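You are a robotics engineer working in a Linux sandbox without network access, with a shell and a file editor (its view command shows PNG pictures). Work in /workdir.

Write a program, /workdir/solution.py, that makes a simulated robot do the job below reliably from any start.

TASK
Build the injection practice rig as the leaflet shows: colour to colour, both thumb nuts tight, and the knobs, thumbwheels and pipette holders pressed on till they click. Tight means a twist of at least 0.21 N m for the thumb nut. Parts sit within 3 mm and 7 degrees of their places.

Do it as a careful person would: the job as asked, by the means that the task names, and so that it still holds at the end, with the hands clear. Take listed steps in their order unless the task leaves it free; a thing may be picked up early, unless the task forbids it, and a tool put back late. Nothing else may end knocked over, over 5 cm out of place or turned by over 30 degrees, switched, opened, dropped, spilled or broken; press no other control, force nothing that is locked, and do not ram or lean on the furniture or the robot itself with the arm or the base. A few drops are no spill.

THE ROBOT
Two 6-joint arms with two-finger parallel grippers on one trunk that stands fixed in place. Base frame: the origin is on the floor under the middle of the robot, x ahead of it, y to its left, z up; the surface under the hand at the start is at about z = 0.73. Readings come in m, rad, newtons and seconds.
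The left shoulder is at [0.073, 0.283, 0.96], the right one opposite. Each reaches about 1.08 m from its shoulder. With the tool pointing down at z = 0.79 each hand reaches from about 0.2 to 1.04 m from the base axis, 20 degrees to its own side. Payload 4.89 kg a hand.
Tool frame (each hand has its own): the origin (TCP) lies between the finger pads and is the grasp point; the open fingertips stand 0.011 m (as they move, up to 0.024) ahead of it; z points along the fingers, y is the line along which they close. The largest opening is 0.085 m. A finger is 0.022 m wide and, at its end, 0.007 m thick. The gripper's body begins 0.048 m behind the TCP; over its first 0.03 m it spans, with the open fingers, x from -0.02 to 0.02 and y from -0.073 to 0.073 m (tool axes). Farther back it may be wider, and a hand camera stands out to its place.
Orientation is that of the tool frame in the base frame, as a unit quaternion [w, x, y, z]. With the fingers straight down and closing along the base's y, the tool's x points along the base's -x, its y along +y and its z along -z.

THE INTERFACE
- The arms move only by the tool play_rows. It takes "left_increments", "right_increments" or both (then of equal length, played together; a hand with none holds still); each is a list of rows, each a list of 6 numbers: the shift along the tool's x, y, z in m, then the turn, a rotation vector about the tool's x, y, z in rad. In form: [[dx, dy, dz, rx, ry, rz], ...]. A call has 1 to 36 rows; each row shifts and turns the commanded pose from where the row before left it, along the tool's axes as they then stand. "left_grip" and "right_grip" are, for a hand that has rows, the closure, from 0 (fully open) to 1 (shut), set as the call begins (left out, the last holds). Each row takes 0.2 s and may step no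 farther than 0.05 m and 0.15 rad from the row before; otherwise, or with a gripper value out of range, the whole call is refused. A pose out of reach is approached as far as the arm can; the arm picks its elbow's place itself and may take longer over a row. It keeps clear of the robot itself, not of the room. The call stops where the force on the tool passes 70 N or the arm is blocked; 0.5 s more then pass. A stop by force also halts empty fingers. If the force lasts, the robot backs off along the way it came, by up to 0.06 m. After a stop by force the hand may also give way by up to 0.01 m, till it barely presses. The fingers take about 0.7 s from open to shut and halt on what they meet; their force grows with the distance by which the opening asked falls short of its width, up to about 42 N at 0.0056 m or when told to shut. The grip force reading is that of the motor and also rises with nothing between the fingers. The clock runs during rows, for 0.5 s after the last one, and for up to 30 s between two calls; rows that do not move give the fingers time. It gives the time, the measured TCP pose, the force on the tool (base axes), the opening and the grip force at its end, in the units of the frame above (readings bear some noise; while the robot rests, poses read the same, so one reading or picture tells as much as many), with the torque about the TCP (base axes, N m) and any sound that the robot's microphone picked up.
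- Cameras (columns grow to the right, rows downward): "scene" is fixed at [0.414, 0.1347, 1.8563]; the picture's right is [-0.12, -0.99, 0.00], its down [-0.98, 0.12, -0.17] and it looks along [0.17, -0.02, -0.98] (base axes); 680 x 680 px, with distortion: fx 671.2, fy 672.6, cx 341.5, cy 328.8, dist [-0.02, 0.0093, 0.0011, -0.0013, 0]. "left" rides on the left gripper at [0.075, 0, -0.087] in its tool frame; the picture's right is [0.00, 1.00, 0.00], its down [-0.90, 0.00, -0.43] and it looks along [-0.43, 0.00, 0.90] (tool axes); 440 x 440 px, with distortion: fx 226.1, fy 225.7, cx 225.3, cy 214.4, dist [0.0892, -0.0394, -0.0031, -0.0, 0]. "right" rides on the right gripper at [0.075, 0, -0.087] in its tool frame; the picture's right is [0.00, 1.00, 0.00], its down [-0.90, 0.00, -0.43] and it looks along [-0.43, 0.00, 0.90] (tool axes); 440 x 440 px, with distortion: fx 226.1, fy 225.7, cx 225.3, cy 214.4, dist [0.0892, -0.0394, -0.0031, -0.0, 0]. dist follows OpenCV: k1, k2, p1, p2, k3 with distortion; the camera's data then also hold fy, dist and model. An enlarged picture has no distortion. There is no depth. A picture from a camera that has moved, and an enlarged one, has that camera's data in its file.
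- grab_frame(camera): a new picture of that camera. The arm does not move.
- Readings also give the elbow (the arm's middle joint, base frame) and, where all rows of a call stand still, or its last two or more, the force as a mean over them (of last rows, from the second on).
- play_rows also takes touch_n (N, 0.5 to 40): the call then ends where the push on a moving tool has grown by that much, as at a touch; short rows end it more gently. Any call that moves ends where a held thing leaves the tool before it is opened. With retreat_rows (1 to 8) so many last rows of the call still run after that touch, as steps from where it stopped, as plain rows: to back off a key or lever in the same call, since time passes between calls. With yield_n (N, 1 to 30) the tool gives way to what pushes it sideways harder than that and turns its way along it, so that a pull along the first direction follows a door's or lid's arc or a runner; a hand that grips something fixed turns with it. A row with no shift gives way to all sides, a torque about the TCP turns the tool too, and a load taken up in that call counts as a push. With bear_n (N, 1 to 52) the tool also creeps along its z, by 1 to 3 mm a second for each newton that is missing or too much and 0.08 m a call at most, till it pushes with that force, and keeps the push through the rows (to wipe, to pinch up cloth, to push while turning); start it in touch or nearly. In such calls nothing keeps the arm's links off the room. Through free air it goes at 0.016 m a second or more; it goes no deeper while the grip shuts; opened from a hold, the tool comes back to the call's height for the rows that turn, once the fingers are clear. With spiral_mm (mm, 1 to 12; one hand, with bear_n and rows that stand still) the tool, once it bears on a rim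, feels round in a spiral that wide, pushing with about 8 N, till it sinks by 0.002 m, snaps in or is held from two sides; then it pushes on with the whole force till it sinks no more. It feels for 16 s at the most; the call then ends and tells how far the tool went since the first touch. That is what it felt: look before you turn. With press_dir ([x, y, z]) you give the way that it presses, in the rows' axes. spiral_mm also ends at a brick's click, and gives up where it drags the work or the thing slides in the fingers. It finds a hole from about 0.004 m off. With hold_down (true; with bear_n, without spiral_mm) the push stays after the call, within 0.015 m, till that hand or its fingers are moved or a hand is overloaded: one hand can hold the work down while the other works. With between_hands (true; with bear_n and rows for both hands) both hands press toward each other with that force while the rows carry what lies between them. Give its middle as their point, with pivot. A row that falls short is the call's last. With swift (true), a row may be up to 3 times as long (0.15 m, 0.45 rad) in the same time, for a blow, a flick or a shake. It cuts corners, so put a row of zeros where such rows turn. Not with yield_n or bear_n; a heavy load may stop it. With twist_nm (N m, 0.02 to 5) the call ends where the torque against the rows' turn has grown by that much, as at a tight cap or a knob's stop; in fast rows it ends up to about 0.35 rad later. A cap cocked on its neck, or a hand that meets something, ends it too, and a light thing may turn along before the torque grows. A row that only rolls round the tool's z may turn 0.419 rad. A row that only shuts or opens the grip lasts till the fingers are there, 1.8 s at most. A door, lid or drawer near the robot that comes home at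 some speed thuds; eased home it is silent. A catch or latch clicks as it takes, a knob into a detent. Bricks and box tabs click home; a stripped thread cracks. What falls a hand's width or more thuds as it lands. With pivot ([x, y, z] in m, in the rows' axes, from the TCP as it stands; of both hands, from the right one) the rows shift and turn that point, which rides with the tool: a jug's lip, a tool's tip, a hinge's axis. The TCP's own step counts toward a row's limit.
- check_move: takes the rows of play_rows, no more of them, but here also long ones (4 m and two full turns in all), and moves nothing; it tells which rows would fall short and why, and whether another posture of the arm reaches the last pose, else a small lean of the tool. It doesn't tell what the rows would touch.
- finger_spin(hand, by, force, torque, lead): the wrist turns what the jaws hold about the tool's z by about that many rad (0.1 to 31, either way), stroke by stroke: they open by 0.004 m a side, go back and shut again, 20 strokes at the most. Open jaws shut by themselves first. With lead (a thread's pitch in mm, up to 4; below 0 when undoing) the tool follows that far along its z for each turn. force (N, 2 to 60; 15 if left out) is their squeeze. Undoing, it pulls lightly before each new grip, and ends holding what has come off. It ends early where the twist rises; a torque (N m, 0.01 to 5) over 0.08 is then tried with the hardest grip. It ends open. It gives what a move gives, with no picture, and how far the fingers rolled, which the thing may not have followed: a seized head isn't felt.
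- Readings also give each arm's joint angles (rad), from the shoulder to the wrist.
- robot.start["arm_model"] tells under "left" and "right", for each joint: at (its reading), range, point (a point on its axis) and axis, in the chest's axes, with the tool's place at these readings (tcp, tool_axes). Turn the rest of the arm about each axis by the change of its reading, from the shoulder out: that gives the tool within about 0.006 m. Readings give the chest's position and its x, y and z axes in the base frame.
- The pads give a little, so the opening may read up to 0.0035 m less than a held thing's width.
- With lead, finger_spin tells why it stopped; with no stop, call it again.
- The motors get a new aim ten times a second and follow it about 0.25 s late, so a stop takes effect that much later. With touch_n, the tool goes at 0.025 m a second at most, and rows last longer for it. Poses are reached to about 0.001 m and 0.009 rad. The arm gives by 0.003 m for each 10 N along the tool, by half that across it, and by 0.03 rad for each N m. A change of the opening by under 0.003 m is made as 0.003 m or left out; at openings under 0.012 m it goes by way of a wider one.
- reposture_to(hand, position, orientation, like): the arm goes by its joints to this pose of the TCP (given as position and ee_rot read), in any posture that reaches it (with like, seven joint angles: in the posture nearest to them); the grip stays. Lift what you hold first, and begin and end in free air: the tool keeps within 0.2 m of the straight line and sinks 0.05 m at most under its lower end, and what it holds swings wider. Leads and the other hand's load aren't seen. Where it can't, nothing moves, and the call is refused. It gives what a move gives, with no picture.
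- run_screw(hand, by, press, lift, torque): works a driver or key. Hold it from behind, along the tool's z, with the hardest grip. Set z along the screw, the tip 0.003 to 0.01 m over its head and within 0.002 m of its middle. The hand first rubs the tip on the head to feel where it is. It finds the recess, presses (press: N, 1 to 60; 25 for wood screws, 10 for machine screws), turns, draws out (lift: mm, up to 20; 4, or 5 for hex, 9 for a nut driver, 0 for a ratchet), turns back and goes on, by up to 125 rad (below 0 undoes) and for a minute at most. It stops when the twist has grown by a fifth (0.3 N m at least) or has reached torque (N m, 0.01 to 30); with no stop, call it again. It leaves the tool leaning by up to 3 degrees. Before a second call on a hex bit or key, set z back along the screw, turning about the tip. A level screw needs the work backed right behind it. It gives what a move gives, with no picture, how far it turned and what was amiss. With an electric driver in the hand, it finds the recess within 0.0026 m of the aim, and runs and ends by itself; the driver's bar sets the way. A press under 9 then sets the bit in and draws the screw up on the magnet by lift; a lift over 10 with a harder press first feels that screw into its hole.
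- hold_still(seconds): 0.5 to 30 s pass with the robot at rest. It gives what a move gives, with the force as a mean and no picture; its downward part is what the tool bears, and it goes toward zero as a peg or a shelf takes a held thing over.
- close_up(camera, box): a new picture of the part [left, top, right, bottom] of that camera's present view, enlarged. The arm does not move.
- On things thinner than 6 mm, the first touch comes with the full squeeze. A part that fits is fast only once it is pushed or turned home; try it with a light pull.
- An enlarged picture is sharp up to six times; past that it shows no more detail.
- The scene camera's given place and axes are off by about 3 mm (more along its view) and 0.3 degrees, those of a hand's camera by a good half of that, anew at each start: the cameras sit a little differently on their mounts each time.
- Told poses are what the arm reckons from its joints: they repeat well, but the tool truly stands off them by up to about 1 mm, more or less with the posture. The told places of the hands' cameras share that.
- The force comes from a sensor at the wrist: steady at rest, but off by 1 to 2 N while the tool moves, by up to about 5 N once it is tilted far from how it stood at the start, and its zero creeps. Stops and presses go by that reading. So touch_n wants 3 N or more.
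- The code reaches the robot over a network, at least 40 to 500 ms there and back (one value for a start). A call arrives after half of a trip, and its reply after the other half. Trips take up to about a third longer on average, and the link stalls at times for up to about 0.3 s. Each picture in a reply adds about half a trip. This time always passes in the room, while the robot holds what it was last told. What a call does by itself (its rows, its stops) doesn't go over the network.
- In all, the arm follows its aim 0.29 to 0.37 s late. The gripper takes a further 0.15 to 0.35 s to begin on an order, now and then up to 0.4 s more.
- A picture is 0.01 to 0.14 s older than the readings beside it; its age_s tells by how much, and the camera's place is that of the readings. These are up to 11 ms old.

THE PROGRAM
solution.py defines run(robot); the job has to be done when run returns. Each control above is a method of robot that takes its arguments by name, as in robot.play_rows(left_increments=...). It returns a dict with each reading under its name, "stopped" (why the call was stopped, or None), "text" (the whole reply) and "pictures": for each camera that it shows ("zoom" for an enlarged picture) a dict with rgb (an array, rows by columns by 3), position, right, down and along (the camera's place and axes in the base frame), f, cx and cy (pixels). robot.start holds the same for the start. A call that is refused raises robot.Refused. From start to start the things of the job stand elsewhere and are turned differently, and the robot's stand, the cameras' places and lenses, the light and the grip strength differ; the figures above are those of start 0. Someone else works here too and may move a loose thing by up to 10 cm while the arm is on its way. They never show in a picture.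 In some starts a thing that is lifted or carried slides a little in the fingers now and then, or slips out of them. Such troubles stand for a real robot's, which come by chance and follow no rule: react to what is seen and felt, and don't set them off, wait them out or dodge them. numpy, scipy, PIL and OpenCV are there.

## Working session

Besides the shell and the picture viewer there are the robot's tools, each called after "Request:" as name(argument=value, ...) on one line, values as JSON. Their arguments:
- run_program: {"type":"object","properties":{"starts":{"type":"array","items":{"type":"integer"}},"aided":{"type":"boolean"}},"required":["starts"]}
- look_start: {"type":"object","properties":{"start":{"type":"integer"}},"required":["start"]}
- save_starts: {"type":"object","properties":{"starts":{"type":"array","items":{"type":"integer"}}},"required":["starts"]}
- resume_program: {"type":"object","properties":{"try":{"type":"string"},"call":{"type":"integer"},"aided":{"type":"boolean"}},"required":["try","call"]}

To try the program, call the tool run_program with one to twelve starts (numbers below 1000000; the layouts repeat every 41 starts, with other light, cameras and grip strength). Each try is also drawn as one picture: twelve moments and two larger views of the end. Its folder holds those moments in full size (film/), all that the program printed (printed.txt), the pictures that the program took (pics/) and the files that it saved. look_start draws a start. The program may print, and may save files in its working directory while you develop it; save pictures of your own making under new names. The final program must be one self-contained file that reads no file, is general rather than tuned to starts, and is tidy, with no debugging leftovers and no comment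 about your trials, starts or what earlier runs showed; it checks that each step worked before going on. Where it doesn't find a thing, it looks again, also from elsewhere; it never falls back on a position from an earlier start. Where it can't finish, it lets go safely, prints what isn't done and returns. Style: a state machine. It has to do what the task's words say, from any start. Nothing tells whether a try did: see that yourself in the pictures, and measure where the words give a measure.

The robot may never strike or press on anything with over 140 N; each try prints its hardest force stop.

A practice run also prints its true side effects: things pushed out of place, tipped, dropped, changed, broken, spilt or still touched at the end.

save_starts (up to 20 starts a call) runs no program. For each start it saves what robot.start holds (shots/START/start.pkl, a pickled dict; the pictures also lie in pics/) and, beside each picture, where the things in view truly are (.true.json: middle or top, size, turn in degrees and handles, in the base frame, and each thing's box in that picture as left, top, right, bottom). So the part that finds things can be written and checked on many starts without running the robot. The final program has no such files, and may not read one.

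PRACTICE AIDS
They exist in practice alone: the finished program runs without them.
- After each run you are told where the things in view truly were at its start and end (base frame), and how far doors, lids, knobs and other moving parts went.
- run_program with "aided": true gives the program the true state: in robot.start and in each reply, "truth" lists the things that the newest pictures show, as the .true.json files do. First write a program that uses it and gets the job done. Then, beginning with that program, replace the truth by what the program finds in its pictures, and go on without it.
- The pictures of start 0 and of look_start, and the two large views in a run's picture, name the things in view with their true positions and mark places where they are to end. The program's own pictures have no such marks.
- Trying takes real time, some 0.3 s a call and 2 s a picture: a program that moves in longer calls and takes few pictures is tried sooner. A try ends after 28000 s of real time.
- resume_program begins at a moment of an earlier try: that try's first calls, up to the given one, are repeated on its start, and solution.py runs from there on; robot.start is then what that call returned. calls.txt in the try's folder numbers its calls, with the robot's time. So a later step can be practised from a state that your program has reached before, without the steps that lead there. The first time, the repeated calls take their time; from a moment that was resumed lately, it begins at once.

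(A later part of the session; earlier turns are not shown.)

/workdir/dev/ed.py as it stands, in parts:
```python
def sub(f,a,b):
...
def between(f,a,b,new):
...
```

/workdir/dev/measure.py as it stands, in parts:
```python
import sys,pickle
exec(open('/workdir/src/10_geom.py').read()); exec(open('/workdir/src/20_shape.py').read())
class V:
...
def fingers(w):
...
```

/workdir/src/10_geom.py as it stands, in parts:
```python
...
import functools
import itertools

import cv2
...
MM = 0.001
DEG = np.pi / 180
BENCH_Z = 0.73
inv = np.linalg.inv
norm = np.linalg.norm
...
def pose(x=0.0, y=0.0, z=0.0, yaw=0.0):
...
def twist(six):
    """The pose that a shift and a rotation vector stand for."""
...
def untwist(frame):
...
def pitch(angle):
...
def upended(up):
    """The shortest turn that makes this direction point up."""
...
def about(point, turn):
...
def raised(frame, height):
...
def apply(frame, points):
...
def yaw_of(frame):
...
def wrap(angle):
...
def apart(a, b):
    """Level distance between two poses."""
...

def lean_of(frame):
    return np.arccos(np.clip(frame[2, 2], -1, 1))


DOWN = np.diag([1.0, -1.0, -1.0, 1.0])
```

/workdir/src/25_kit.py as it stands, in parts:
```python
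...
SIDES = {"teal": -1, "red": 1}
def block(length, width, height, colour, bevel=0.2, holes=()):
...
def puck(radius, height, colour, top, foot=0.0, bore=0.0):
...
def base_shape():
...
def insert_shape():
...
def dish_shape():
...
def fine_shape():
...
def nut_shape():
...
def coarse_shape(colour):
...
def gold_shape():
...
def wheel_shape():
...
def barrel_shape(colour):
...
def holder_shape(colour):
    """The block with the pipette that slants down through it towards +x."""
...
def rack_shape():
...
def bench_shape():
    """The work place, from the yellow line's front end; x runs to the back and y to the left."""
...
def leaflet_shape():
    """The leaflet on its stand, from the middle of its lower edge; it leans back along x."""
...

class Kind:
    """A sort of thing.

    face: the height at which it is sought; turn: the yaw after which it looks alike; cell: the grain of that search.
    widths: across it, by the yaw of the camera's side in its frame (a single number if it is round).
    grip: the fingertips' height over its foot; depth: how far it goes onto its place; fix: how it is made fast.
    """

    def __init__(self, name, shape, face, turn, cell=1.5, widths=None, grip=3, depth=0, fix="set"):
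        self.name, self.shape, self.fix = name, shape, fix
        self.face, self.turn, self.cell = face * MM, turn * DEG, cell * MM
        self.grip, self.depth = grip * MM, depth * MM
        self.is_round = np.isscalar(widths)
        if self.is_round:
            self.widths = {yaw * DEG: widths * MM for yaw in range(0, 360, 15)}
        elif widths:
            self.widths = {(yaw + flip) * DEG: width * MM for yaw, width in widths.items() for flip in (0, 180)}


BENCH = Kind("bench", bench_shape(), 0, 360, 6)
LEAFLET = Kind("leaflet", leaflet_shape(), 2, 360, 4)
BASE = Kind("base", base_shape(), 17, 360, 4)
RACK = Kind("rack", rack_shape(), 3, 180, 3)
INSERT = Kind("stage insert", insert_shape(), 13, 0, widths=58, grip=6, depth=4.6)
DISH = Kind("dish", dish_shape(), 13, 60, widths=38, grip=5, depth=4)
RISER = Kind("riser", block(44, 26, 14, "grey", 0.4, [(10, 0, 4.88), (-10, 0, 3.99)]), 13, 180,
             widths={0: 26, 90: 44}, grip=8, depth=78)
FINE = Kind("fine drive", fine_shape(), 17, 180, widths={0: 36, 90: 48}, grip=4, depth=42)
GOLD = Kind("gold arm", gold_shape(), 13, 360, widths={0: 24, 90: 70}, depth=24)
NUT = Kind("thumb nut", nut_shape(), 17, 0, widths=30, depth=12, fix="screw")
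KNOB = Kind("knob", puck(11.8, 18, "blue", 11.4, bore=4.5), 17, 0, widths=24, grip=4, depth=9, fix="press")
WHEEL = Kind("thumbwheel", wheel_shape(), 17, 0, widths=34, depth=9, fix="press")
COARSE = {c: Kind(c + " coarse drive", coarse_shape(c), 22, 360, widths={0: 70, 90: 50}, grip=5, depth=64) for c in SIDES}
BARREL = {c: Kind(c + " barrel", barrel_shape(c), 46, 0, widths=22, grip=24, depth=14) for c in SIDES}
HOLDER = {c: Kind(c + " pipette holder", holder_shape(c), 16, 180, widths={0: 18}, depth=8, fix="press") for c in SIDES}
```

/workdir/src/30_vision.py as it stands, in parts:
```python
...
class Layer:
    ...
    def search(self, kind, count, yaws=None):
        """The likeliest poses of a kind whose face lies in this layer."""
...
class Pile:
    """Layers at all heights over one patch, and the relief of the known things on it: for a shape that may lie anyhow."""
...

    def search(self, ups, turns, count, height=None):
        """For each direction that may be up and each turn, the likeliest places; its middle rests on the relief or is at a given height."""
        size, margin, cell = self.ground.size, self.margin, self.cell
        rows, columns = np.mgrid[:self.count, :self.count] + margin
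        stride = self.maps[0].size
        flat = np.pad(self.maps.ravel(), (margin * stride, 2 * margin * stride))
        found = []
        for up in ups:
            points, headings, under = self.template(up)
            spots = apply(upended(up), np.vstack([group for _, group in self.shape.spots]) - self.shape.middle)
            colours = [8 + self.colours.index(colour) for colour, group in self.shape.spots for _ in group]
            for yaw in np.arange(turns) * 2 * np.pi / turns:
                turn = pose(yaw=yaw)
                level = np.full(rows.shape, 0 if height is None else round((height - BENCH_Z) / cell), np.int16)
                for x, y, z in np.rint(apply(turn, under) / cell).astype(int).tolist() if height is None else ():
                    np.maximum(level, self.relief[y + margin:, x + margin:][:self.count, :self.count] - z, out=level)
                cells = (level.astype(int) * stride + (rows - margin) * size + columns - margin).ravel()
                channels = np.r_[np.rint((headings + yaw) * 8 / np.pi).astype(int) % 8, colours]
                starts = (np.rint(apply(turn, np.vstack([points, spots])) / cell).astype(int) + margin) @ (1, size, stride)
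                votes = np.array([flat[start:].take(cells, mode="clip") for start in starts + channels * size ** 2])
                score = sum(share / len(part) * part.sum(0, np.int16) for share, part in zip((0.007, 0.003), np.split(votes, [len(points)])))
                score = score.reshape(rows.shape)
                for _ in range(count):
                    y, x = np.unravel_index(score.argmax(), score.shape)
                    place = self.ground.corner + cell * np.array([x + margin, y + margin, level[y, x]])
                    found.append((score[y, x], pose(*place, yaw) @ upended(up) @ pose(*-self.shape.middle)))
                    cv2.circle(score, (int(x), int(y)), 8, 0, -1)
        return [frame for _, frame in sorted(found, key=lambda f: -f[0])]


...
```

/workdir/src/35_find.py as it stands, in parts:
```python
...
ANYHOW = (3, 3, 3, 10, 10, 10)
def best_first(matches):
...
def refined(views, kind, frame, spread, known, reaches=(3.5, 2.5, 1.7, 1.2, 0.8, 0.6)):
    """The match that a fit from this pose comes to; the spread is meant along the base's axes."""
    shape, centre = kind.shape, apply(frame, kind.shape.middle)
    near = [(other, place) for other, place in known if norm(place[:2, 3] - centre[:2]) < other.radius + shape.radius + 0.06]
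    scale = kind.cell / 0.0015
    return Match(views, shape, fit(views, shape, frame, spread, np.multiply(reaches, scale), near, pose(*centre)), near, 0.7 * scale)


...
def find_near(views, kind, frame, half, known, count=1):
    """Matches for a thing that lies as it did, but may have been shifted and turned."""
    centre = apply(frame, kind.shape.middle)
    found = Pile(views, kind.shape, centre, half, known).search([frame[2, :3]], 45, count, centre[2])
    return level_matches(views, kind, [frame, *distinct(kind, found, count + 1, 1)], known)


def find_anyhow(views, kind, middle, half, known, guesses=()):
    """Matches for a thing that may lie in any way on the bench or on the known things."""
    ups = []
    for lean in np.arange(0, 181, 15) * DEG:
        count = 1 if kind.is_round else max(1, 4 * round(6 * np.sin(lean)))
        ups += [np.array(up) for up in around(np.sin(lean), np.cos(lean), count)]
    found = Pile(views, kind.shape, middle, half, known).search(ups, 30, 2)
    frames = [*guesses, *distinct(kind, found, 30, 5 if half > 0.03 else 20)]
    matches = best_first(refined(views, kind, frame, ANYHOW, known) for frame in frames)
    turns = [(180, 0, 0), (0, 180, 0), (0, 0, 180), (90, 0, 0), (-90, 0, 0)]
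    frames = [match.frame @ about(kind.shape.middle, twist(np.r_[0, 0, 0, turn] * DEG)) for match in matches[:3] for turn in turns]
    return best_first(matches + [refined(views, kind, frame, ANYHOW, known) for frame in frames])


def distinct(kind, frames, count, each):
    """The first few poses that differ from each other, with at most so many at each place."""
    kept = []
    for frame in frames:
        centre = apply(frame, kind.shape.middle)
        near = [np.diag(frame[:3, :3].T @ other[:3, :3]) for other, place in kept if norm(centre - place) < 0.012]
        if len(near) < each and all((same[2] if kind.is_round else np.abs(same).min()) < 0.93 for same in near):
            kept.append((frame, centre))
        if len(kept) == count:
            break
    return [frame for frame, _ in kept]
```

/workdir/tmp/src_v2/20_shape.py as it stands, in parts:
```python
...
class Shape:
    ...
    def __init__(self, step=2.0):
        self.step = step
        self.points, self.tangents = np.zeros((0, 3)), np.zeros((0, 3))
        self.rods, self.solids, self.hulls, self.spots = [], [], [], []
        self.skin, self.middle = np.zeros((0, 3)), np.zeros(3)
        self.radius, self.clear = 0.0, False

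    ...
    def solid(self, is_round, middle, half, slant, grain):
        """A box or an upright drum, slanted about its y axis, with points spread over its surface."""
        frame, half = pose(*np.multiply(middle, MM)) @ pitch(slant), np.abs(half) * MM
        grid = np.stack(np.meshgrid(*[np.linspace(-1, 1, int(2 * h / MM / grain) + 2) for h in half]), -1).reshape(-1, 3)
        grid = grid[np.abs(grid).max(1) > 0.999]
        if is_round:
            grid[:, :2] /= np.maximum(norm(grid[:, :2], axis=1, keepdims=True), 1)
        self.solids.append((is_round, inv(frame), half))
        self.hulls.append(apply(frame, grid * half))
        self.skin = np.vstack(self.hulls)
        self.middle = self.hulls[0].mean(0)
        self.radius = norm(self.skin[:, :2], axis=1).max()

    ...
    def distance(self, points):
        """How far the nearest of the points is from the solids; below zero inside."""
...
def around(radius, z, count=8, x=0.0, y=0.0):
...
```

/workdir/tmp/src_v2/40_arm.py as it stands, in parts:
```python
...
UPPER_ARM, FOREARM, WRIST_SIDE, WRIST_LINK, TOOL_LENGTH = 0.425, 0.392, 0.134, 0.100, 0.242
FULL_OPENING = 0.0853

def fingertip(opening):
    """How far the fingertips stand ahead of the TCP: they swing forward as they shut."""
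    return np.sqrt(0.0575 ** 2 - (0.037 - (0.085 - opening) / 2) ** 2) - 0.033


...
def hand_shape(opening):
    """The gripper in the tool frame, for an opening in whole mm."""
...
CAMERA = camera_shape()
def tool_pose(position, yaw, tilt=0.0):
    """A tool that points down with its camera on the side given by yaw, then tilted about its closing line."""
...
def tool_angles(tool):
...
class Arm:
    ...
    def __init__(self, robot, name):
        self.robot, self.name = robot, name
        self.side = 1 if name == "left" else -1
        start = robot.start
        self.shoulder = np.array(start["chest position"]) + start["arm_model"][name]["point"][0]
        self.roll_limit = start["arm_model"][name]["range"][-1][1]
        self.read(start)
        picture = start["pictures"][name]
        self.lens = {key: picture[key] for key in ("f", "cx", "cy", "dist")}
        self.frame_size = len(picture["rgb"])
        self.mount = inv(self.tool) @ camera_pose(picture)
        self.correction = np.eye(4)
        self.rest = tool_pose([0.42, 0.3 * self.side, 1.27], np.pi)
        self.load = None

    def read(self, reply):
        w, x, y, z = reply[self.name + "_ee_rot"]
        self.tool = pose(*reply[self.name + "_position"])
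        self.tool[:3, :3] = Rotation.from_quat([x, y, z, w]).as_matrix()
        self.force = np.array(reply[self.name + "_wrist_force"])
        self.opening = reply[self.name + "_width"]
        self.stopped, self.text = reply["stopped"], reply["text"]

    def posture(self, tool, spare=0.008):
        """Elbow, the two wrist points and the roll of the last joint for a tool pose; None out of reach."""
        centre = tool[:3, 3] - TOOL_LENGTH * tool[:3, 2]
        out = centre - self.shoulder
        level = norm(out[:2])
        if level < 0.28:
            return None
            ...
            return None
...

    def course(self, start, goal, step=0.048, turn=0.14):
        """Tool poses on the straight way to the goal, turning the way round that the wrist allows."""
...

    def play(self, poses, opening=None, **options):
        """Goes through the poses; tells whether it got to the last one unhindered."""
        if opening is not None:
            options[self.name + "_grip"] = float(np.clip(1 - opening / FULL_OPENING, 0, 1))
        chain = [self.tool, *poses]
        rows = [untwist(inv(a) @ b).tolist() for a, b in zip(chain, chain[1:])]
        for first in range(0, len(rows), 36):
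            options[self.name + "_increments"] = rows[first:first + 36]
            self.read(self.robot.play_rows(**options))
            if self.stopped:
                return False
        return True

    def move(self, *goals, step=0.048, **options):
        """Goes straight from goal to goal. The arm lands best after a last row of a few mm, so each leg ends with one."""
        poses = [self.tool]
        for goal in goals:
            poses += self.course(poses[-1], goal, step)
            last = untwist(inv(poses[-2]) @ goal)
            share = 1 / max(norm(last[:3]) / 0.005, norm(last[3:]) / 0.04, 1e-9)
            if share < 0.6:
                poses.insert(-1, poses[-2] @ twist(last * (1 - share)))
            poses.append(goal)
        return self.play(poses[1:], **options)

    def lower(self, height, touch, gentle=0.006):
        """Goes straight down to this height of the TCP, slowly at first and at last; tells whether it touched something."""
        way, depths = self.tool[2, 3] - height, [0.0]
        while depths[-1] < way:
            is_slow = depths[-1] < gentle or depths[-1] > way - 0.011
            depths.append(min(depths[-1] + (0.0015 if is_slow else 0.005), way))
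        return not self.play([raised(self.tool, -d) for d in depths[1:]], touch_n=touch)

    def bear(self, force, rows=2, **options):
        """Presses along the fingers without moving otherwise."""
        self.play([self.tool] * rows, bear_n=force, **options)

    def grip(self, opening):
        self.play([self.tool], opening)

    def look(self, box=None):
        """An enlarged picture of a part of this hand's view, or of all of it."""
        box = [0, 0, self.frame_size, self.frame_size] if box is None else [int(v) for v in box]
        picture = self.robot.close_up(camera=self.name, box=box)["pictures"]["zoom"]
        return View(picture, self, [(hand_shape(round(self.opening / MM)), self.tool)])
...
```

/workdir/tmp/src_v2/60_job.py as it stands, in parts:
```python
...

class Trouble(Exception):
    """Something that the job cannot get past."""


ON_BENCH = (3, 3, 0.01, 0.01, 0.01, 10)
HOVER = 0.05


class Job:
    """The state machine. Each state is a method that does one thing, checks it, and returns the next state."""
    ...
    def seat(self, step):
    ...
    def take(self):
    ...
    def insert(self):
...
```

View /workdir/tmp/a.png

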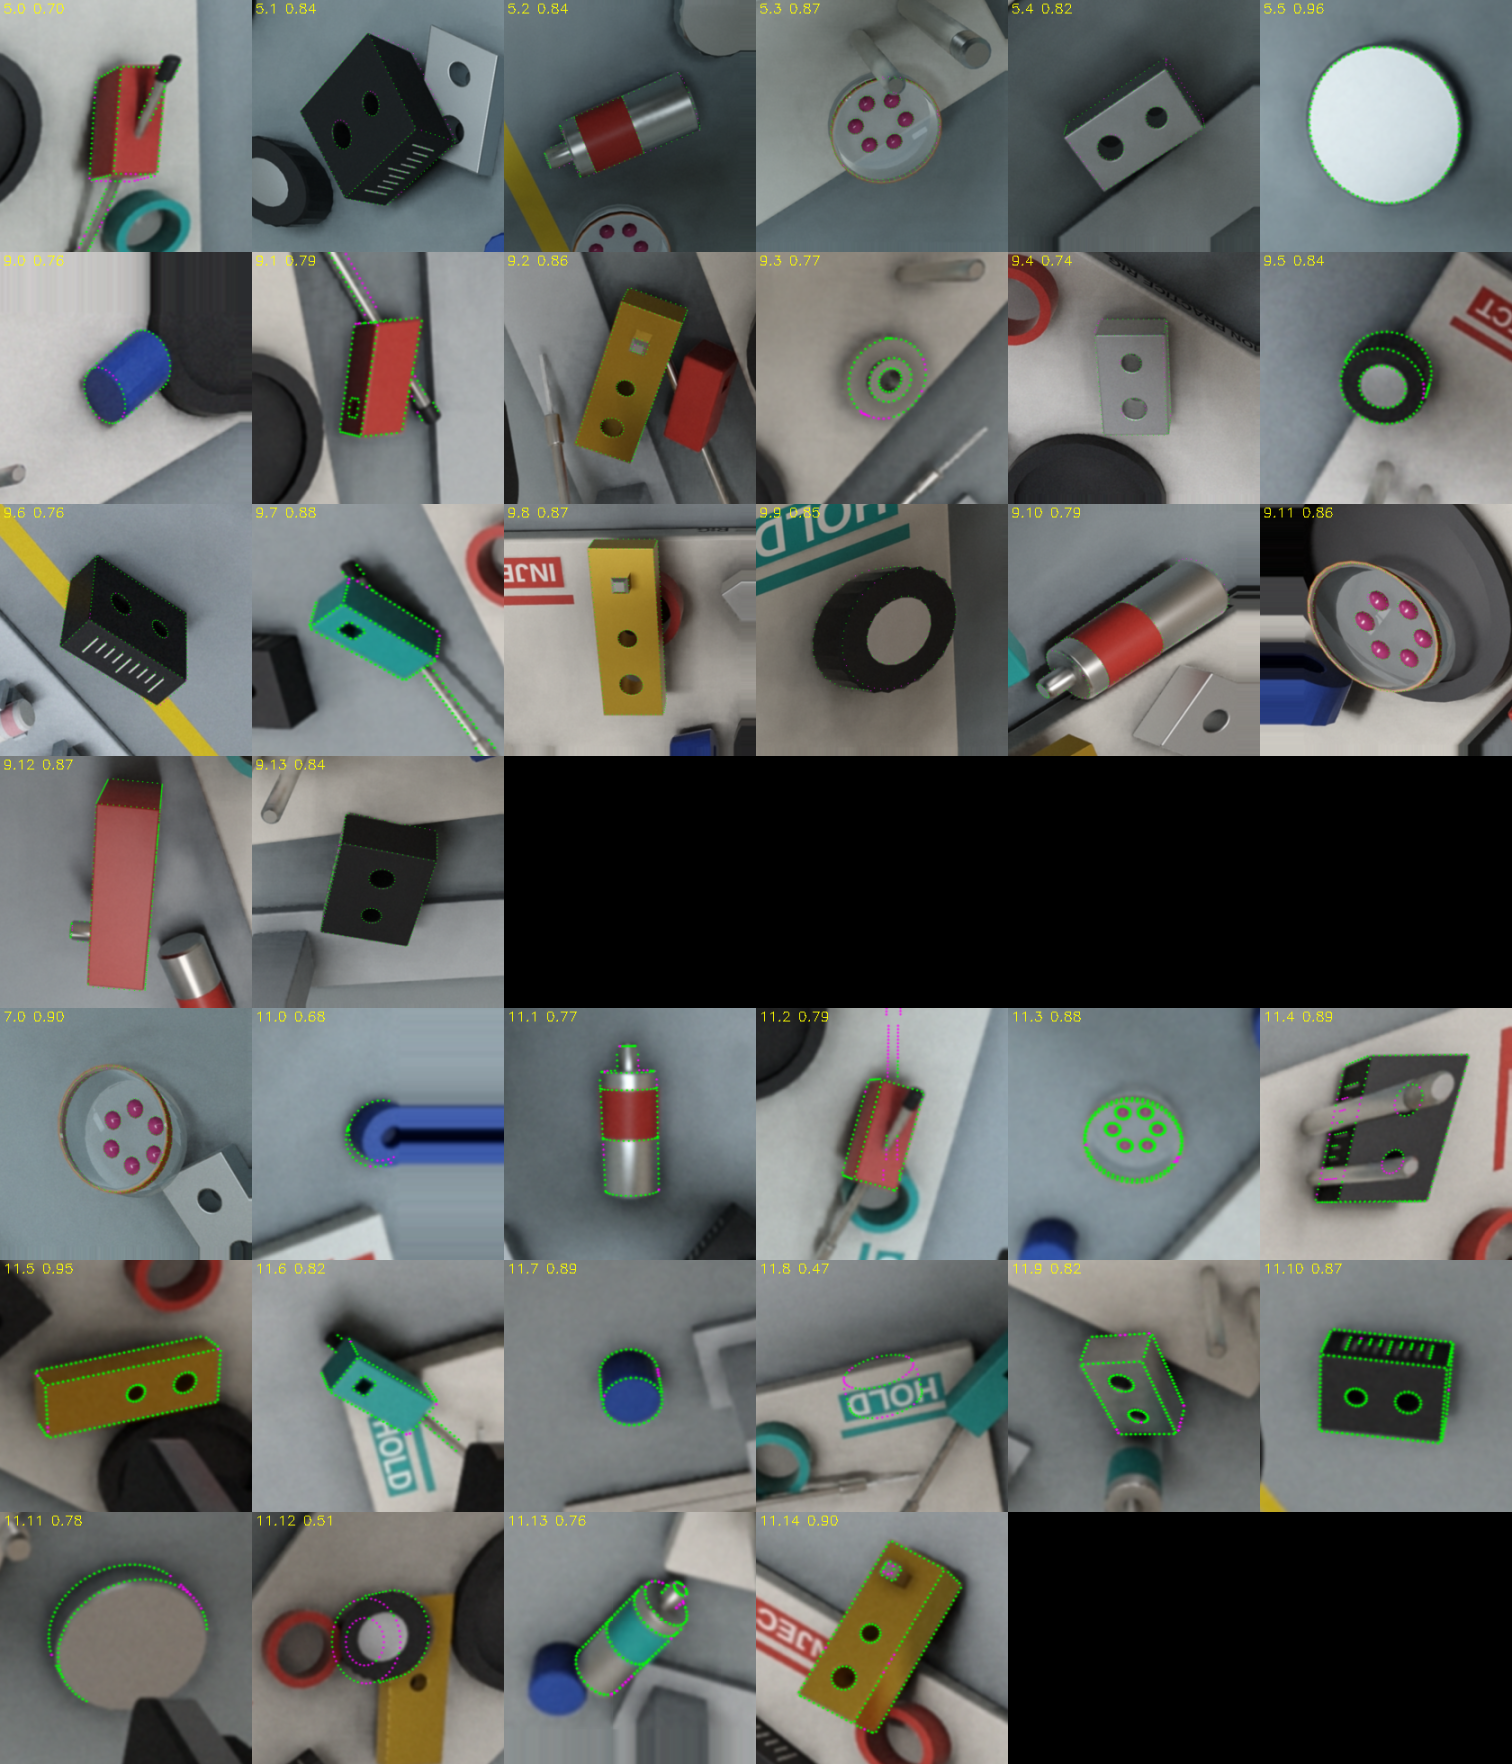

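```bash
cd /workdir && python - <<'E'
exec(open('dev/ed.py').read())
between('src/25_kit.py','class Kind:',None,'''class Kind:
    """A sort of thing, in mm and degrees.

    face: the height at which it is sought; turn: the yaw after which it looks alike; cell: the grain of that search;
    doubles: the yaws that only a close fit tells apart; rest: its pitch as it stands on the bench.
    grip: the fingertips' height over its foot; slant: how far the hand may be tilted to it when it goes on;
    depth: how far it goes onto its place; spare: how much of that it may have left when the hand stops;
    button: for a part that clicks on, the x and z at which it is pressed and the fingers' opening for that.
    """

    def __init__(self, name, shape, face, turn, cell=1.5, doubles=(0,), rest=0, grip=3, slant=0, depth=0, spare=0, button=None):
        self.name, self.shape = name, shape
        self.is_round, _, self.half = shape.solids[0] if shape.solids else (False, None, None)
        self.face, self.cell, self.grip, self.depth, self.spare = np.multiply((face, cell, grip, depth, spare), MM)
        self.turn, self.slant, self.doubles = turn * DEG, slant * DEG, np.multiply(doubles, DEG)
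        self.up = np.array([-np.sin(rest * DEG), 0, np.cos(rest * DEG)])
        self.button = button and tuple(np.multiply(button, MM))


BENCH = Kind("bench", bench_shape(), 0, 360, 6)
LEAFLET = Kind("leaflet", leaflet_shape(), 2, 360, 4)
BASE = Kind("base", base_shape(), 17, 360, 4)
RACK = Kind("rack", rack_shape(), 3, 180, 3)
INSERT = Kind("stage insert", insert_shape(), 13, 0, grip=5.5, slant=15, depth=4.6)
DISH = Kind("dish", dish_shape(), 13, 60, doubles=(-20, 0, 20), grip=4.5, slant=15, depth=4)
RISER = Kind("riser", block(44, 26, 14, "grey", 0.4, [(10, 0, 4.88), (-10, 0, 3.99)]), 13, 180, doubles=(0, 180), depth=78, spare=7)
FINE = Kind("fine drive", fine_shape(), 17, 180, doubles=(0, 180), depth=42)
GOLD = Kind("gold arm", gold_shape(), 13, 360, grip=2.5, depth=24)
NUT = Kind("thumb nut", nut_shape(), 17, 0, depth=12, spare=7.5)
KNOB = Kind("knob", puck(11.8, 18, "blue", 11.4, bore=4.5), 17, 0, slant=23, depth=9, button=(0, 18, 0))
WHEEL = Kind("thumbwheel", wheel_shape(), 17, 0, slant=23, depth=9, button=(0, 16, 0))
COARSE = {c: Kind(c + " coarse drive", coarse_shape(c), 22, 360, depth=64) for c in SIDES}
BARREL = {c: Kind(c + " barrel", barrel_shape(c), 46, 0, grip=18, slant=30, depth=14) for c in SIDES}
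HOLDER = {c: Kind(c + " pipette holder", holder_shape(c), 16, 180, rest=-22.3, slant=23, depth=8, button=(-10, 16, 9.5))
          for c in SIDES}
''')
f='src/30_vision.py'
sub(f,'''    def search(self, ups, turns, count, height=None):
        """For each direction that may be up and each turn, the likeliest places; its middle rests on the relief or is at a given height."""''','''    def search(self, lies, turns, count):
        """The likeliest poses, best first. A lie is the shape's direction that is up, and the height of its middle (None: on the relief)."""''')
sub(f,'for up in ups:','for up, height in lies:')
f='src/35_find.py'
sub(f,'.search([frame[2, :3]], 45, count, centre[2])','.search([(frame[2, :3], centre[2])], 45, count)')
between(f,'def find_anyhow','def distinct','''def find_anyhow(views, kind, middle, half, known, guesses=()):
    """Matches for a thing that may lie in any way on the bench or on the known things, or stand upright at any height."""
    pile = Pile(views, kind.shape, middle, half, known)
    lies = [(UP, BENCH_Z + level * pile.cell) for level in range(4, len(pile.maps) - 4, 2)]
    for lean in np.arange(0, 181, 15) * DEG:
        count = 1 if kind.is_round else max(1, 4 * round(6 * np.sin(lean)))
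        lies += [(np.array(up), None) for up in around(np.sin(lean), np.cos(lean), count)]
    frames = [*guesses, *distinct(kind, pile.search(lies, 30, 2), 32, 6 if half > 0.03 else 20)]
    matches = best_first(refined(views, kind, frame, ANYHOW, known) for frame in frames)
    flips = np.c_[np.zeros((5, 3)), [(180, 0, 0), (0, 180, 0), (0, 0, 180), (90, 0, 0), (-90, 0, 0)]] * DEG
    jolts = np.vstack([np.eye(6), -np.eye(6)]) * np.repeat([0.005, 0.3], 3)
    for changes, count in ((flips, 3), (jolts, 2), (flips, 1)):
        frames = [match.frame @ about(kind.shape.middle, twist(change)) for match in matches[:count] for change in changes]
        matches = best_first(matches + [refined(views, kind, frame, ANYHOW, known) for frame in frames])
    return matches


''')
sub('src/10_geom.py','DOWN = np.diag','UP = np.array([0.0, 0.0, 1.0])\nDOWN = np.diag')
sub('src/10_geom.py','''def lean_of(frame):''','''def levelled(frame, point):
    """The pose stood upright by the shortest turn about one of its own points."""
    return about(apply(frame, point), upended(frame[:3, 2])) @ frame


def lean_of(frame):''')

f='src/40_arm.py'
sub(f,'''def fingertip(opening):''','''class Trouble(Exception):
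    """Something did not go as planned."""


class Dropped(Trouble):
    """The held part has left the fingers."""


def fingertip(opening):''')
sub(f,'''        self.read(start)
''','''        self.clicked = False
        self.read(start)
''')
sub(f,'''        self.load = None
''','')
between(f,'''        self.force = np.array''','    def posture','''        self.force = np.array(reply[self.name + "_wrist_force"])
        self.torque = np.array(reply[self.name + "_ft_torque"])
        self.opening, self.stopped = reply[self.name + "_width"], reply["stopped"]
        self.listen(reply)

    def listen(self, reply):
        self.clicked |= bool(re.search("heard:.*(snap|click)", reply["text"]))
        return reply

''')
between(f,'    def play(self','    def look(self','''    def play(self, poses, opening=None, **options):
        """Goes through the poses; tells whether it got to the last one unhindered."""
        if opening is not None:
            options[self.name + "_grip"] = float(np.clip(1 - opening / FULL_OPENING, 0, 1))
        chain = [self.tool, *poses]
        rows = [untwist(inv(a) @ b).round(8).tolist() for a, b in zip(chain, chain[1:])]
        for first in range(0, len(rows), 36):
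            options[self.name + "_increments"] = rows[first:first + 36]
            self.read(self.robot.play_rows(**options))
            if self.stopped and "left the tool" in self.stopped:
                raise Dropped("the part slipped out")
            if self.stopped:
                return False
        return True

    def move(self, *goals, opening=None, first_step=0.048):
        """Goes straight from goal to goal. The arm lands best after a last row of a few mm, so each leg ends with one."""
        poses = [self.tool]
        for goal in goals:
            poses += self.course(poses[-1], goal, first_step if goal is goals[0] else 0.048)
            last = untwist(inv(poses[-2]) @ goal)
            share = 1 / max(norm(last[:3]) / 0.005, norm(last[3:]) / 0.04, 1e-9)
            if share < 0.6:
                poses.insert(-1, poses[-2] @ twist(last * (1 - share)))
            poses.append(goal)
        if not self.play(poses[1:], opening) or norm(self.tool[:3, 3] - goals[-1][:3, 3]) > 0.008:
            raise Trouble("the arm was held up")

    def feel(self, distance, touch, gentle=0.006, way=UP):
        """Goes so far against a direction, slowly at first and at last; gives the distance left where it touched something."""
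        start, depths = self.tool, [0.0]
        while depths[-1] < distance:
            is_slow = depths[-1] < gentle or depths[-1] > distance - 0.011
            depths.append(min(depths[-1] + (0.0015 if is_slow else 0.005), distance))
        self.play([pose(*(-depth * way)) @ start for depth in depths[1:]], touch_n=touch)
        return distance - (start[:3, 3] - self.tool[:3, 3]) @ way

    def bear(self, force, rows=2, **options):
        """Presses straight down without moving otherwise."""
        if self.tool[2, 2] > -np.cos(2 * DEG):
            options["press_dir"] = (-self.tool[2, :3]).tolist()
        self.play([self.tool] * rows, bear_n=force, **options)

    def roll(self, angle, step, *then, **options):
        """Turns about the fingers' own line, clockwise from behind; tells whether it got all the way."""
        turns = np.linspace(0, angle, int(abs(angle) / step) + 2)[1:]
        return self.play([*(self.tool @ pose(yaw=turn) for turn in turns), *then], **options)

    def grip(self, opening):
        self.play([self.tool], opening)

''')
sub(f,'''picture = self.robot.close_up(camera=self.name, box=box)["pictures"]["zoom"]''','''picture = self.listen(self.robot.close_up(camera=self.name, box=box))["pictures"]["zoom"]''')
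sub('src/10_geom.py','import itertools\n','import heapq\nimport itertools\nimport re\n')
E
cat > src/50_room.py <<'E'


# ---------------------------------------------------------------- the room and the free space in it

LEFT_WALL, BACK_WALL = 0.822, 0.82
AMPLE = 0.03


class Thing:
    def __init__(self, kind, frame, lost=False):
        self.kind, self.frame, self.lost = kind, frame, lost
        self.seated = False

    @property
    def centre(self):
        return apply(self.frame, self.kind.shape.middle)

    def surroundings(self, margin):
        """Points round the thing, for framing a picture of it."""
        skin = self.kind.shape.skin
        return apply(self.frame, list(itertools.product(*zip(skin.min(0) - margin, skin.max(0) + margin))))


def square(middle, half):
    return np.asarray(middle) + half * np.array([(1, 1, 0), (1, -1, 0), (-1, 1, 0), (-1, -1, 0)])


class Room:
    """Where everything stands, and how near a pose of an arm comes to it."""

    def __init__(self, bench, leaflet):
        self.bench, self.leaflet = bench, leaflet
        self.things = []

    def others(self, *but):
        return [thing for thing in self.things if thing not in but and not thing.lost]

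    def known(self, *but):
        return [(thing.kind.shape, thing.frame) for thing in self.others(*but)]

    def to_fixtures(self, points):
        inside = apply(inv(self.bench), points)
        walls = min(LEFT_WALL - inside[:, 1].max(), BACK_WALL - inside[:, 0].max())
        return min(walls - 0.004, LEAFLET.shape.distance(apply(inv(self.leaflet), points)))

    def to_things(self, points, but=(), most=AMPLE, owner=None):
        """The least gap between points and the things; where it is small, also between the things and the points' owner."""
        least = most
        points = points[points[:, 2] < BENCH_Z + 0.13 + most]
        for thing in self.others(*but) if len(points) else ():
            shape = thing.kind.shape
            near = points[norm(points[:, :2] - thing.frame[:2, 3], axis=1) < shape.reach + most]
            gap = shape.distance(apply(inv(thing.frame), near)) if len(near) else most
            if owner and 0 < gap < 0.015:
                gap = min(gap, owner[0].distance(apply(inv(owner[1]) @ thing.frame, shape.skin)))
            least = min(least, gap)
        return least

    def clearance(self, arm, tool, opening, but=(), load=None):
        """The least gap round an arm at this pose, up to AMPLE; below zero if it hits something or does not reach."""
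        posture = arm.posture(tool)
        if posture is None:
            return -1.0
        joints = np.array([*posture[:3], tool[:3, 3] - TOOL_LENGTH * tool[:3, 2]])
        links = np.linspace(joints[:-1], joints[1:], 4).reshape(-1, 3)
        hand = hand_shape(round(opening / MM))
        skin, camera = apply(tool, hand.skin), apply(tool, CAMERA.skin)
        least = min(self.to_fixtures(links) - 0.06, links[:, 2].min() - BENCH_Z - 0.08,
                    8 * (skin[:, 2].min() - BENCH_Z - 0.0008), camera[:, 2].min() - BENCH_Z - 0.003)
        if least < 0:
            return least
        points = np.vstack([skin, camera] + ([] if load is None else [apply(tool, load)]))
        return min(least, self.to_fixtures(points), self.to_things(points, but, owner=(hand, tool)),
                   self.to_things(links, but, 0.1) - 0.07)

    def route(self, arm, start, goal, opening, but=(), load=None):
        """Corners of a low, free way from one pose to another."""
        hub = np.array([0.55, 0.2 * arm.side, 0])
        ends = [(end[:3, 3], min(self.clearance(arm, end, opening, but, load), 0.018) - 0.004) for end in (start, goal)]

        def is_free(a, b):
            for tool in arm.course(a, b, 0.025, 0.2):
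                need = min(0.014, *(max(gap, -0.006) + 0.15 * norm(tool[:3, 3] - end) for end, gap in ends))
                if self.clearance(arm, tool, opening, but, load) < need and not np.allclose(tool, start):
                    return False
            return True

        def away(end, height, pull):
            """Above an end, drawn towards the middle of the arm's range and less tilted."""
            way = (hub - end[:3, 3]) * (1, 1, 0)
            place = end[:3, 3] + way * min(pull / (norm(way) + 1e-6), 1) + max(height - end[2, 3], 0) * UP
            yaw, tilt = tool_angles(end)
            return tool_pose(place, yaw, tilt * max(1 - pull / 0.15, 0)) if pull else pose(*(place - end[:3, 3])) @ end

        if is_free(start, goal):
            return [goal]
        low = min(start[2, 3], goal[2, 3])
        for pull in (0, 0.06, 0.15, 0.4):
            for height in low + np.array([0.03, 0.06, 0.09, 0.12, 0.16, 0.22, 0.3]):
                for before, after in dict.fromkeys([(pull, 0), (0, pull), (pull, pull)]):
                    corners = [start, away(start, height, before), away(goal, height, after), goal]
                    if all(is_free(corners[i], corners[i + 1]) for i in (1, 0, 2)):
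                        return [b for a, b in zip(corners, corners[1:]) if not np.allclose(a, b)]
        raise Trouble("there is no free way")

    def viewpoint(self, arm, target, distance, yaw, keep_yaw=0.3):
        """A free pose that points the tool at the target, as upright, as close and as near this yaw as can be."""
        choices = itertools.product(np.arange(-180, 180, 20) * DEG, np.arange(-45, 46, 7.5) * DEG, (0, 0.03, 0.06, 0.1))
        for turn, tilt, more in sorted(choices, key=lambda c: keep_yaw * abs(c[0]) + abs(c[1]) + 4 * c[2]):
            tool = tool_pose(target, yaw + turn, tilt) @ pose(z=-distance - more)
            if self.clearance(arm, tool, FULL_OPENING) > 0.02:
                return tool
        return None
E
python - <<'E'
exec(open('/workdir/dev/ed.py').read())
sub('src/20_shape.py','self.radius, self.clear = 0.0, False','self.reach, self.clear = 0.0, False')
sub('src/20_shape.py','self.radius = norm(self.skin[:, :2], axis=1).max()','self.reach = norm(self.skin, axis=1).max()')
sub('src/35_find.py','other.radius + shape.radius','other.reach + shape.reach')
E
cat > src/55_plan.py <<'E'


# ---------------------------------------------------------------- choosing how to take a part

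HOVER = 0.05
TILTS = np.arange(-45, 66, 5) * DEG
QUARTERS = np.arange(4) * np.pi / 2


class Pinch:
    """Two opposite sides of a part, as a frame in it whose y runs from the one to the other and whose z is about up."""

    def __init__(self, kind, turn):
        self.frame = pose(*kind.shape.middle) @ turn
        self.half = norm(turn[:3, :3].T * kind.half, axis=1)
        self.width = 2 * self.half[1]
        touched = np.abs(turn[2, :3]) * kind.half[2] if kind.is_round else self.half
        self.face = np.array(list(itertools.product(np.linspace(-1, 1, 13), [0], np.linspace(-1, 1, 5)))) * touched
        if kind.is_round and abs(turn[2, 1]) > 0.5:
            self.width = kind.shape.skin[:, 2].max() + 0.0007
            self.frame[2, 3] = self.width / 2
        self.is_upright = turn[2, 2] > 0.5
        self.deepest = kind.shape.middle[2] - kind.grip if self.is_upright else min(self.half[2] - 0.002, 0.01)

    @classmethod
    def all_of(cls, kind, frame):
        """The pinches that a part offers as it lies."""
        up = frame[2, :3]
        first = np.arctan2(up[1], up[0]) if kind.is_round else 0
        turns = [pose(yaw=first + yaw) for yaw in (np.arange(0, 360, 15) * DEG if kind.is_round else QUARTERS)]
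        turns += [pose(yaw=first) @ twist([0, 0, 0, roll, 0, 0]) for roll in QUARTERS[1::2]]
        turns = [turn @ pitch(quarter) for turn in turns for quarter in QUARTERS]
        return [cls(kind, turn) for turn in turns if up @ turn[:3, 2] > 0.55 and abs(up @ turn[:3, 1]) < 0.68]

    def tool(self, tilt, shift, depth):
        """The tool in this frame, with the fingertips' lower corner so deep; and how far the pads then reach over the part."""
        tool = DOWN @ pitch(tilt)
        corner = np.array([-0.011 * np.sign(round(tilt, 6)), 0, fingertip(self.width)])
        tool[:3, 3] = shift - apply(tool, corner * (min(0.7, 2 * abs(tilt)), 1, 1))[0], 0, -depth - apply(tool, corner)[2]
        face = apply(inv(tool), self.face)
        return tool, np.minimum(0.011 - np.abs(face[:, 0]), corner[2] - face[:, 2]).max()


class Grasp:
    """A way to take a part: the tool in its frame, the opening and the direction for coming in, and where it is to be put."""

    def __init__(self, arm, pinch, tool, skew, opening):
        self.arm, self.pinch, self.width, self.opening = arm, pinch, pinch.width, min(opening, FULL_OPENING)
        self.tool = pinch.frame @ about(tool[:3, 3] + fingertip(pinch.width) * tool[:3, 2], pose(yaw=skew)) @ tool
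        self.held = inv(pinch.frame @ tool)
        self.way = self.spot = None

    def backed(self, frame, distance):
        return pose(*(distance * self.way)) @ frame @ self.tool


def crowding(gap):
    return 1 - min(gap, 0.008) / 0.008


class Planner:
    """Finds a grasp that brings a part straight to its seat, or else to a free spot where it lies better."""

    def __init__(self, room, arms, thing, seat=None, failed=()):
        self.room, self.arms, self.thing, self.kind, self.seat, self.failed = room, arms, thing, thing.kind, seat, failed

    def way_in(self, grasp, frame):
        """How crowded it is round a grasp, and the direction from which the hand comes; None if it cannot get there."""
        tool = frame @ grasp.tool

        def gap(shift):
            return self.room.clearance(grasp.arm, pose(*shift) @ tool, grasp.opening, [self.thing])

        if gap(0 * UP) > 0.0005:
            steep = UP - tool[:3, 1] * tool[2, 1]
            for way in (steep / norm(steep), -tool[:3, 2]):
                least = min(gap(way * distance) for distance in (0.005, 0.025, HOVER))
                if least > 0.0005:
                    return crowding(least), way
        return None

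    def ways_on(self, arm, held, opening):
        """The turns in which the held part can stand on its seat, each after its cost; best first."""
        kind, ways = self.kind, []
        for turn in np.arange(0, 360, 15) * DEG if kind.is_round else (0,):
            tool = self.seat @ pose(yaw=turn) @ inv(held)
            if kind.is_round:
                turn -= wrap(4 * (tool_angles(self.seat @ inv(held))[0] - yaw_of(self.seat))) / 4
                tool = self.seat @ pose(yaw=turn) @ inv(held)
            gaps = (self.room.clearance(arm, raised(tool, height), opening, [self.thing])
                    for height in (kind.spare + 0.001, kind.spare + 0.008, kind.depth + HOVER))
            if next(gaps) > 0 and (gap := min(gaps)) > 0.001:
                ways.append((crowding(gap) + 0.1 * abs(arm.posture(raised(tool, kind.spare + 0.001))[3]), turn))
        return sorted(ways)

    def choices(self, frame, purpose):
        """All grasps that the purpose puts a price on, cheapest first, whether there is room for them or not."""
        kind, priced = self.kind, []
        skews = (0,) if kind.is_round else np.array([0, -10, 10, -20, 20]) * DEG
        for pinch, tilt in itertools.product(Pinch.all_of(kind, frame), TILTS):
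            price, upright = purpose(pinch, tilt), frame @ pinch.frame @ pitch(-tilt)
            if price is None or lean_of(upright) > 66 * DEG:
                continue
            price += 0.5 * lean_of(upright) + 5 * (pinch.width - 2 * kind.half[:2].min()) + abs(upright[2, 1])
            price += sum(apart(upright, tool) < 0.05 and norm(untwist(inv(upright @ DOWN) @ tool)[3:]) < 0.4 for tool in self.failed)
            for shift, rise in itertools.product((0, -0.005, 0.005, -0.01, 0.01, -0.02, 0.02), (0, 0.003, 0.007, 0.013)):
                tool, bite = pinch.tool(tilt, shift, pinch.deepest - rise)
                for skew, room in itertools.product(skews, (0.014, 0.007)) if bite > 0.003 else ():
                    span = pinch.width / np.cos(skew) + 0.022 * abs(np.tan(skew))
                    cost = price + 25 * abs(shift) + 40 * rise + 80 * max(0.008 - bite, 0) + 3 * abs(skew) + 25 * (0.014 - room)
                    if span + 0.006 < FULL_OPENING:
                        priced += [(cost + 0.2 * i, arm, pinch, tool, skew, span + room) for i, arm in enumerate(self.arms)]
        return sorted(priced, key=lambda choice: choice[0])

    def grasps(self, frame, purpose, sequel, limit=np.inf):
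        """The grasps for which there is room, about best first; sequel adds the cost of what follows, or gives None."""
        ready = []
        for number, (cost, *choice) in enumerate(self.choices(frame, purpose)):
            while ready and ready[0][0] < cost + 0.3:
                yield heapq.heappop(ready)[2]
            if cost > limit:
                break
            grasp = Grasp(*choice)
            found = self.way_in(grasp, frame)
            if found and hand_shape(round(grasp.width / MM) + 4).distance(apply(grasp.held, self.kind.shape.skin)) > 0:
                more, grasp.way = sequel(grasp), found[1]
                if more is not None:
                    roll = grasp.arm.posture(frame @ grasp.tool)[3]
                    heapq.heappush(ready, (cost + found[0] + more + 0.05 * abs(roll), number, grasp))
        yield from (grasp for _, _, grasp in sorted(ready))

    def direct(self, frame, limit=1.3):
        """A grasp with which the part can go straight onto its seat."""
        costs = {}

        def purpose(pinch, tilt):
            return abs(tilt) if pinch.is_upright and abs(tilt) < self.kind.slant + 0.01 else None

        def sequel(grasp):
            if not np.allclose(grasp.held @ grasp.tool, np.eye(4)) or self.kind is NUT and abs(grasp.held[0, 3]) > 0.001:
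                return None
            key = grasp.arm, *grasp.held[:3, 2 * self.kind.is_round:].round(5).ravel()
            if key not in costs:
                ways = [(0, 0)] if self.seat is None else self.ways_on(grasp.arm, grasp.held, grasp.width + 0.008)
                costs[key] = ways[0][0] if ways else None
            return costs[key]

        return next(self.grasps(frame, purpose, sequel, limit), None)

    def lie(self, grasp, is_turning):
        """The part as it would lie on the bench's origin after this grasp: as it was, or rolled by a quarter turn."""
        turn = grasp.pinch.frame
        if is_turning:
            turn = turn @ pitch(-np.sign(turn[:3, 0] @ grasp.tool[:3, 2]) * np.pi / 2)
        lie = upended(self.kind.up if turn[2, 2] > 0.5 else turn[:3, 2]) @ pose(*-self.kind.shape.middle)
        return raised(lie, BENCH_Z - apply(lie, self.kind.shape.skin)[:, 2].min())

    def shifting(self, frame, is_turning, limit=np.inf):
        """Grasps that can put the part down elsewhere: as it lies, or rolled by a quarter turn towards upright."""
        def purpose(pinch, tilt):
            if not is_turning:
                return 0.5 * abs(tilt) + 0.5 * (1 - pinch.frame[2, 2]) - 0.5 * (1 - round(frame[2, 2]))
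            after, rise = tilt - np.sign(tilt) * np.pi / 2, -np.sign(tilt) * pinch.frame[2, 0] - pinch.frame[2, 2]
            if rise > 0.5 and TILTS[0] - 0.01 < after < TILTS[-1] + 0.01:
                return 2 * abs(max(tilt, after) - 55 * DEG) + 0.15 * pinch.half[0] / pinch.half[2] - 0.5 * abs(tilt)
            return None

        def sequel(grasp):
            hand = apply(self.lie(grasp, is_turning) @ inv(grasp.held), hand_shape(round(grasp.width / MM)).skin)
            return 0 if hand[:, 2].min() > BENCH_Z + 0.0015 else None

        return self.grasps(frame, purpose, sequel, limit)

    def is_handy(self, frame):
        """Whether the next move would be an easy one for a part that lay so."""
        if frame[2, 2] > 0.5:
            return all(self.direct(pose(0.008, slack) @ frame, 0.8) for slack in (0.008, -0.008))
        return next(self.shifting(frame, True, 1.3), None) is not None

    def free_spot(self, grasp, is_turning=False):
        """A clear place on the bench, roomy and near, where this grasp can put the part and the next one can take it."""
        room, lie, now = self.room, self.lie(grasp, is_turning), self.thing.frame @ inv(grasp.held)
        size = norm(apply(lie, self.kind.shape.skin)[:, :2], axis=1).max()
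        wanted = size + (0.03 if lie[2, 2] > 0.5 and not is_turning else 0.08)
        places = []
        for x, y in itertools.product(np.arange(0.08, 0.5, 0.03), np.arange(0.04, 0.66, 0.03)):
            place = apply(room.bench, [(x, y, 0.002)])
            gap = min(room.to_things(place, [self.thing], wanted), room.to_fixtures(place), x - 0.02)
            if gap > min(size, 0.045) + 0.01:
                places.append((norm(place[0, :2] - now[:2, 3]) - 20 * gap, *place[0, :2]))
        facing = tool_angles(now)[0] - tool_angles(lie @ inv(grasp.held))[0]
        spots = (pose(x, y, 0, facing + turn * DEG) @ lie for _, x, y in sorted(places)[:60]
                 for turn in (0, 40, -40, 80, -80, 130, -130, 180))
        skin = apply(grasp.held, self.kind.shape.skin)
        spots = (spot for spot in spots if all(room.clearance(grasp.arm, raised(spot @ inv(grasp.held), height), grasp.width + 0.012,
                                                              [self.thing], skin) > 0.005 for height in (0, HOVER)))
        return next(filter(self.is_handy, itertools.islice(spots, 0, 120, 3)), None)

    def relay(self):
        """A grasp and a spot that leave the part nearer to upright, or at least easier to take."""
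        frame = self.thing.frame
        for is_turning in (True, False) if frame[2, 2] < 0.7 else (False,):
            for grasp in itertools.islice(self.shifting(frame, is_turning), 0, 24, 4):
                grasp.spot = self.free_spot(grasp, is_turning)
                if grasp.spot is not None:
                    return grasp
        return None
E
cat dev/t_plan.py
```

```text
UPTO='55'
exec(open('/workdir/dev/core.py').read())
NAMES={'riser block':RISER,'fine drive':FINE,'gold holder arm':GOLD,'teal coarse drive':COARSE['teal'],'red coarse drive':COARSE['red'],'teal injector barrel':BARREL['teal'],'red injector barrel':BARREL['red'],'round stage insert':INSERT,'practice dish':DISH,'thumb nut':NUT,'blue drive knob':KNOB,'black injector thumbwheel':WHEEL,'injection rig base':BASE}
B=pickle.load(open('/workdir/tmp/bench.pkl','rb'));LF=pickle.load(open('/workdir/tmp/leaf.pkl','rb'))
class Rb: pass
for n in range(26):
    rb=Rb(); rb.start=pickle.load(open(f'/workdir/shots/{n}/start.pkl','rb')); arms=[Arm(rb,h) for h in ('left','right')]
    room=Room(B[n],LF[n]); room.things=[Thing(NAMES[t['name']],pose(*t['centre'][:2],BENCH_Z,t['yaw']*DEG)) for t in truth_of(n)]
    out=[]
    for t in room.things[1:]:
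        best=None
        for tilt in (0,10,-10,20,-20,30,40,50,60):
            c=[(min(room.clearance(a,raised(grasp_pose(t.kind,t.frame,y,tilt*DEG,t.kind.grip if abs(tilt)<15 or t.kind.face>0.04 else 0.002),h),min(w+0.012,0.085),[t]) for h in (0,0.05)),a.name[0],w) for a in arms for y,w in t.kind.widths.items()]
            if max(c)[0]>0.003: best=(tilt,max(c)); break
        if best is None or abs(best[0])>=30: out.append(f"{t.kind.name}@{apply(inv(B[n]),t.frame[:3,3])[:2].round(2)}:{best and (best[0],best[1][1],round(best[1][0]*1000),round(best[1][2]*1000))}")
        elif best[0]: out.append(str(best[0]))
    print(n,' '.join(out))
```

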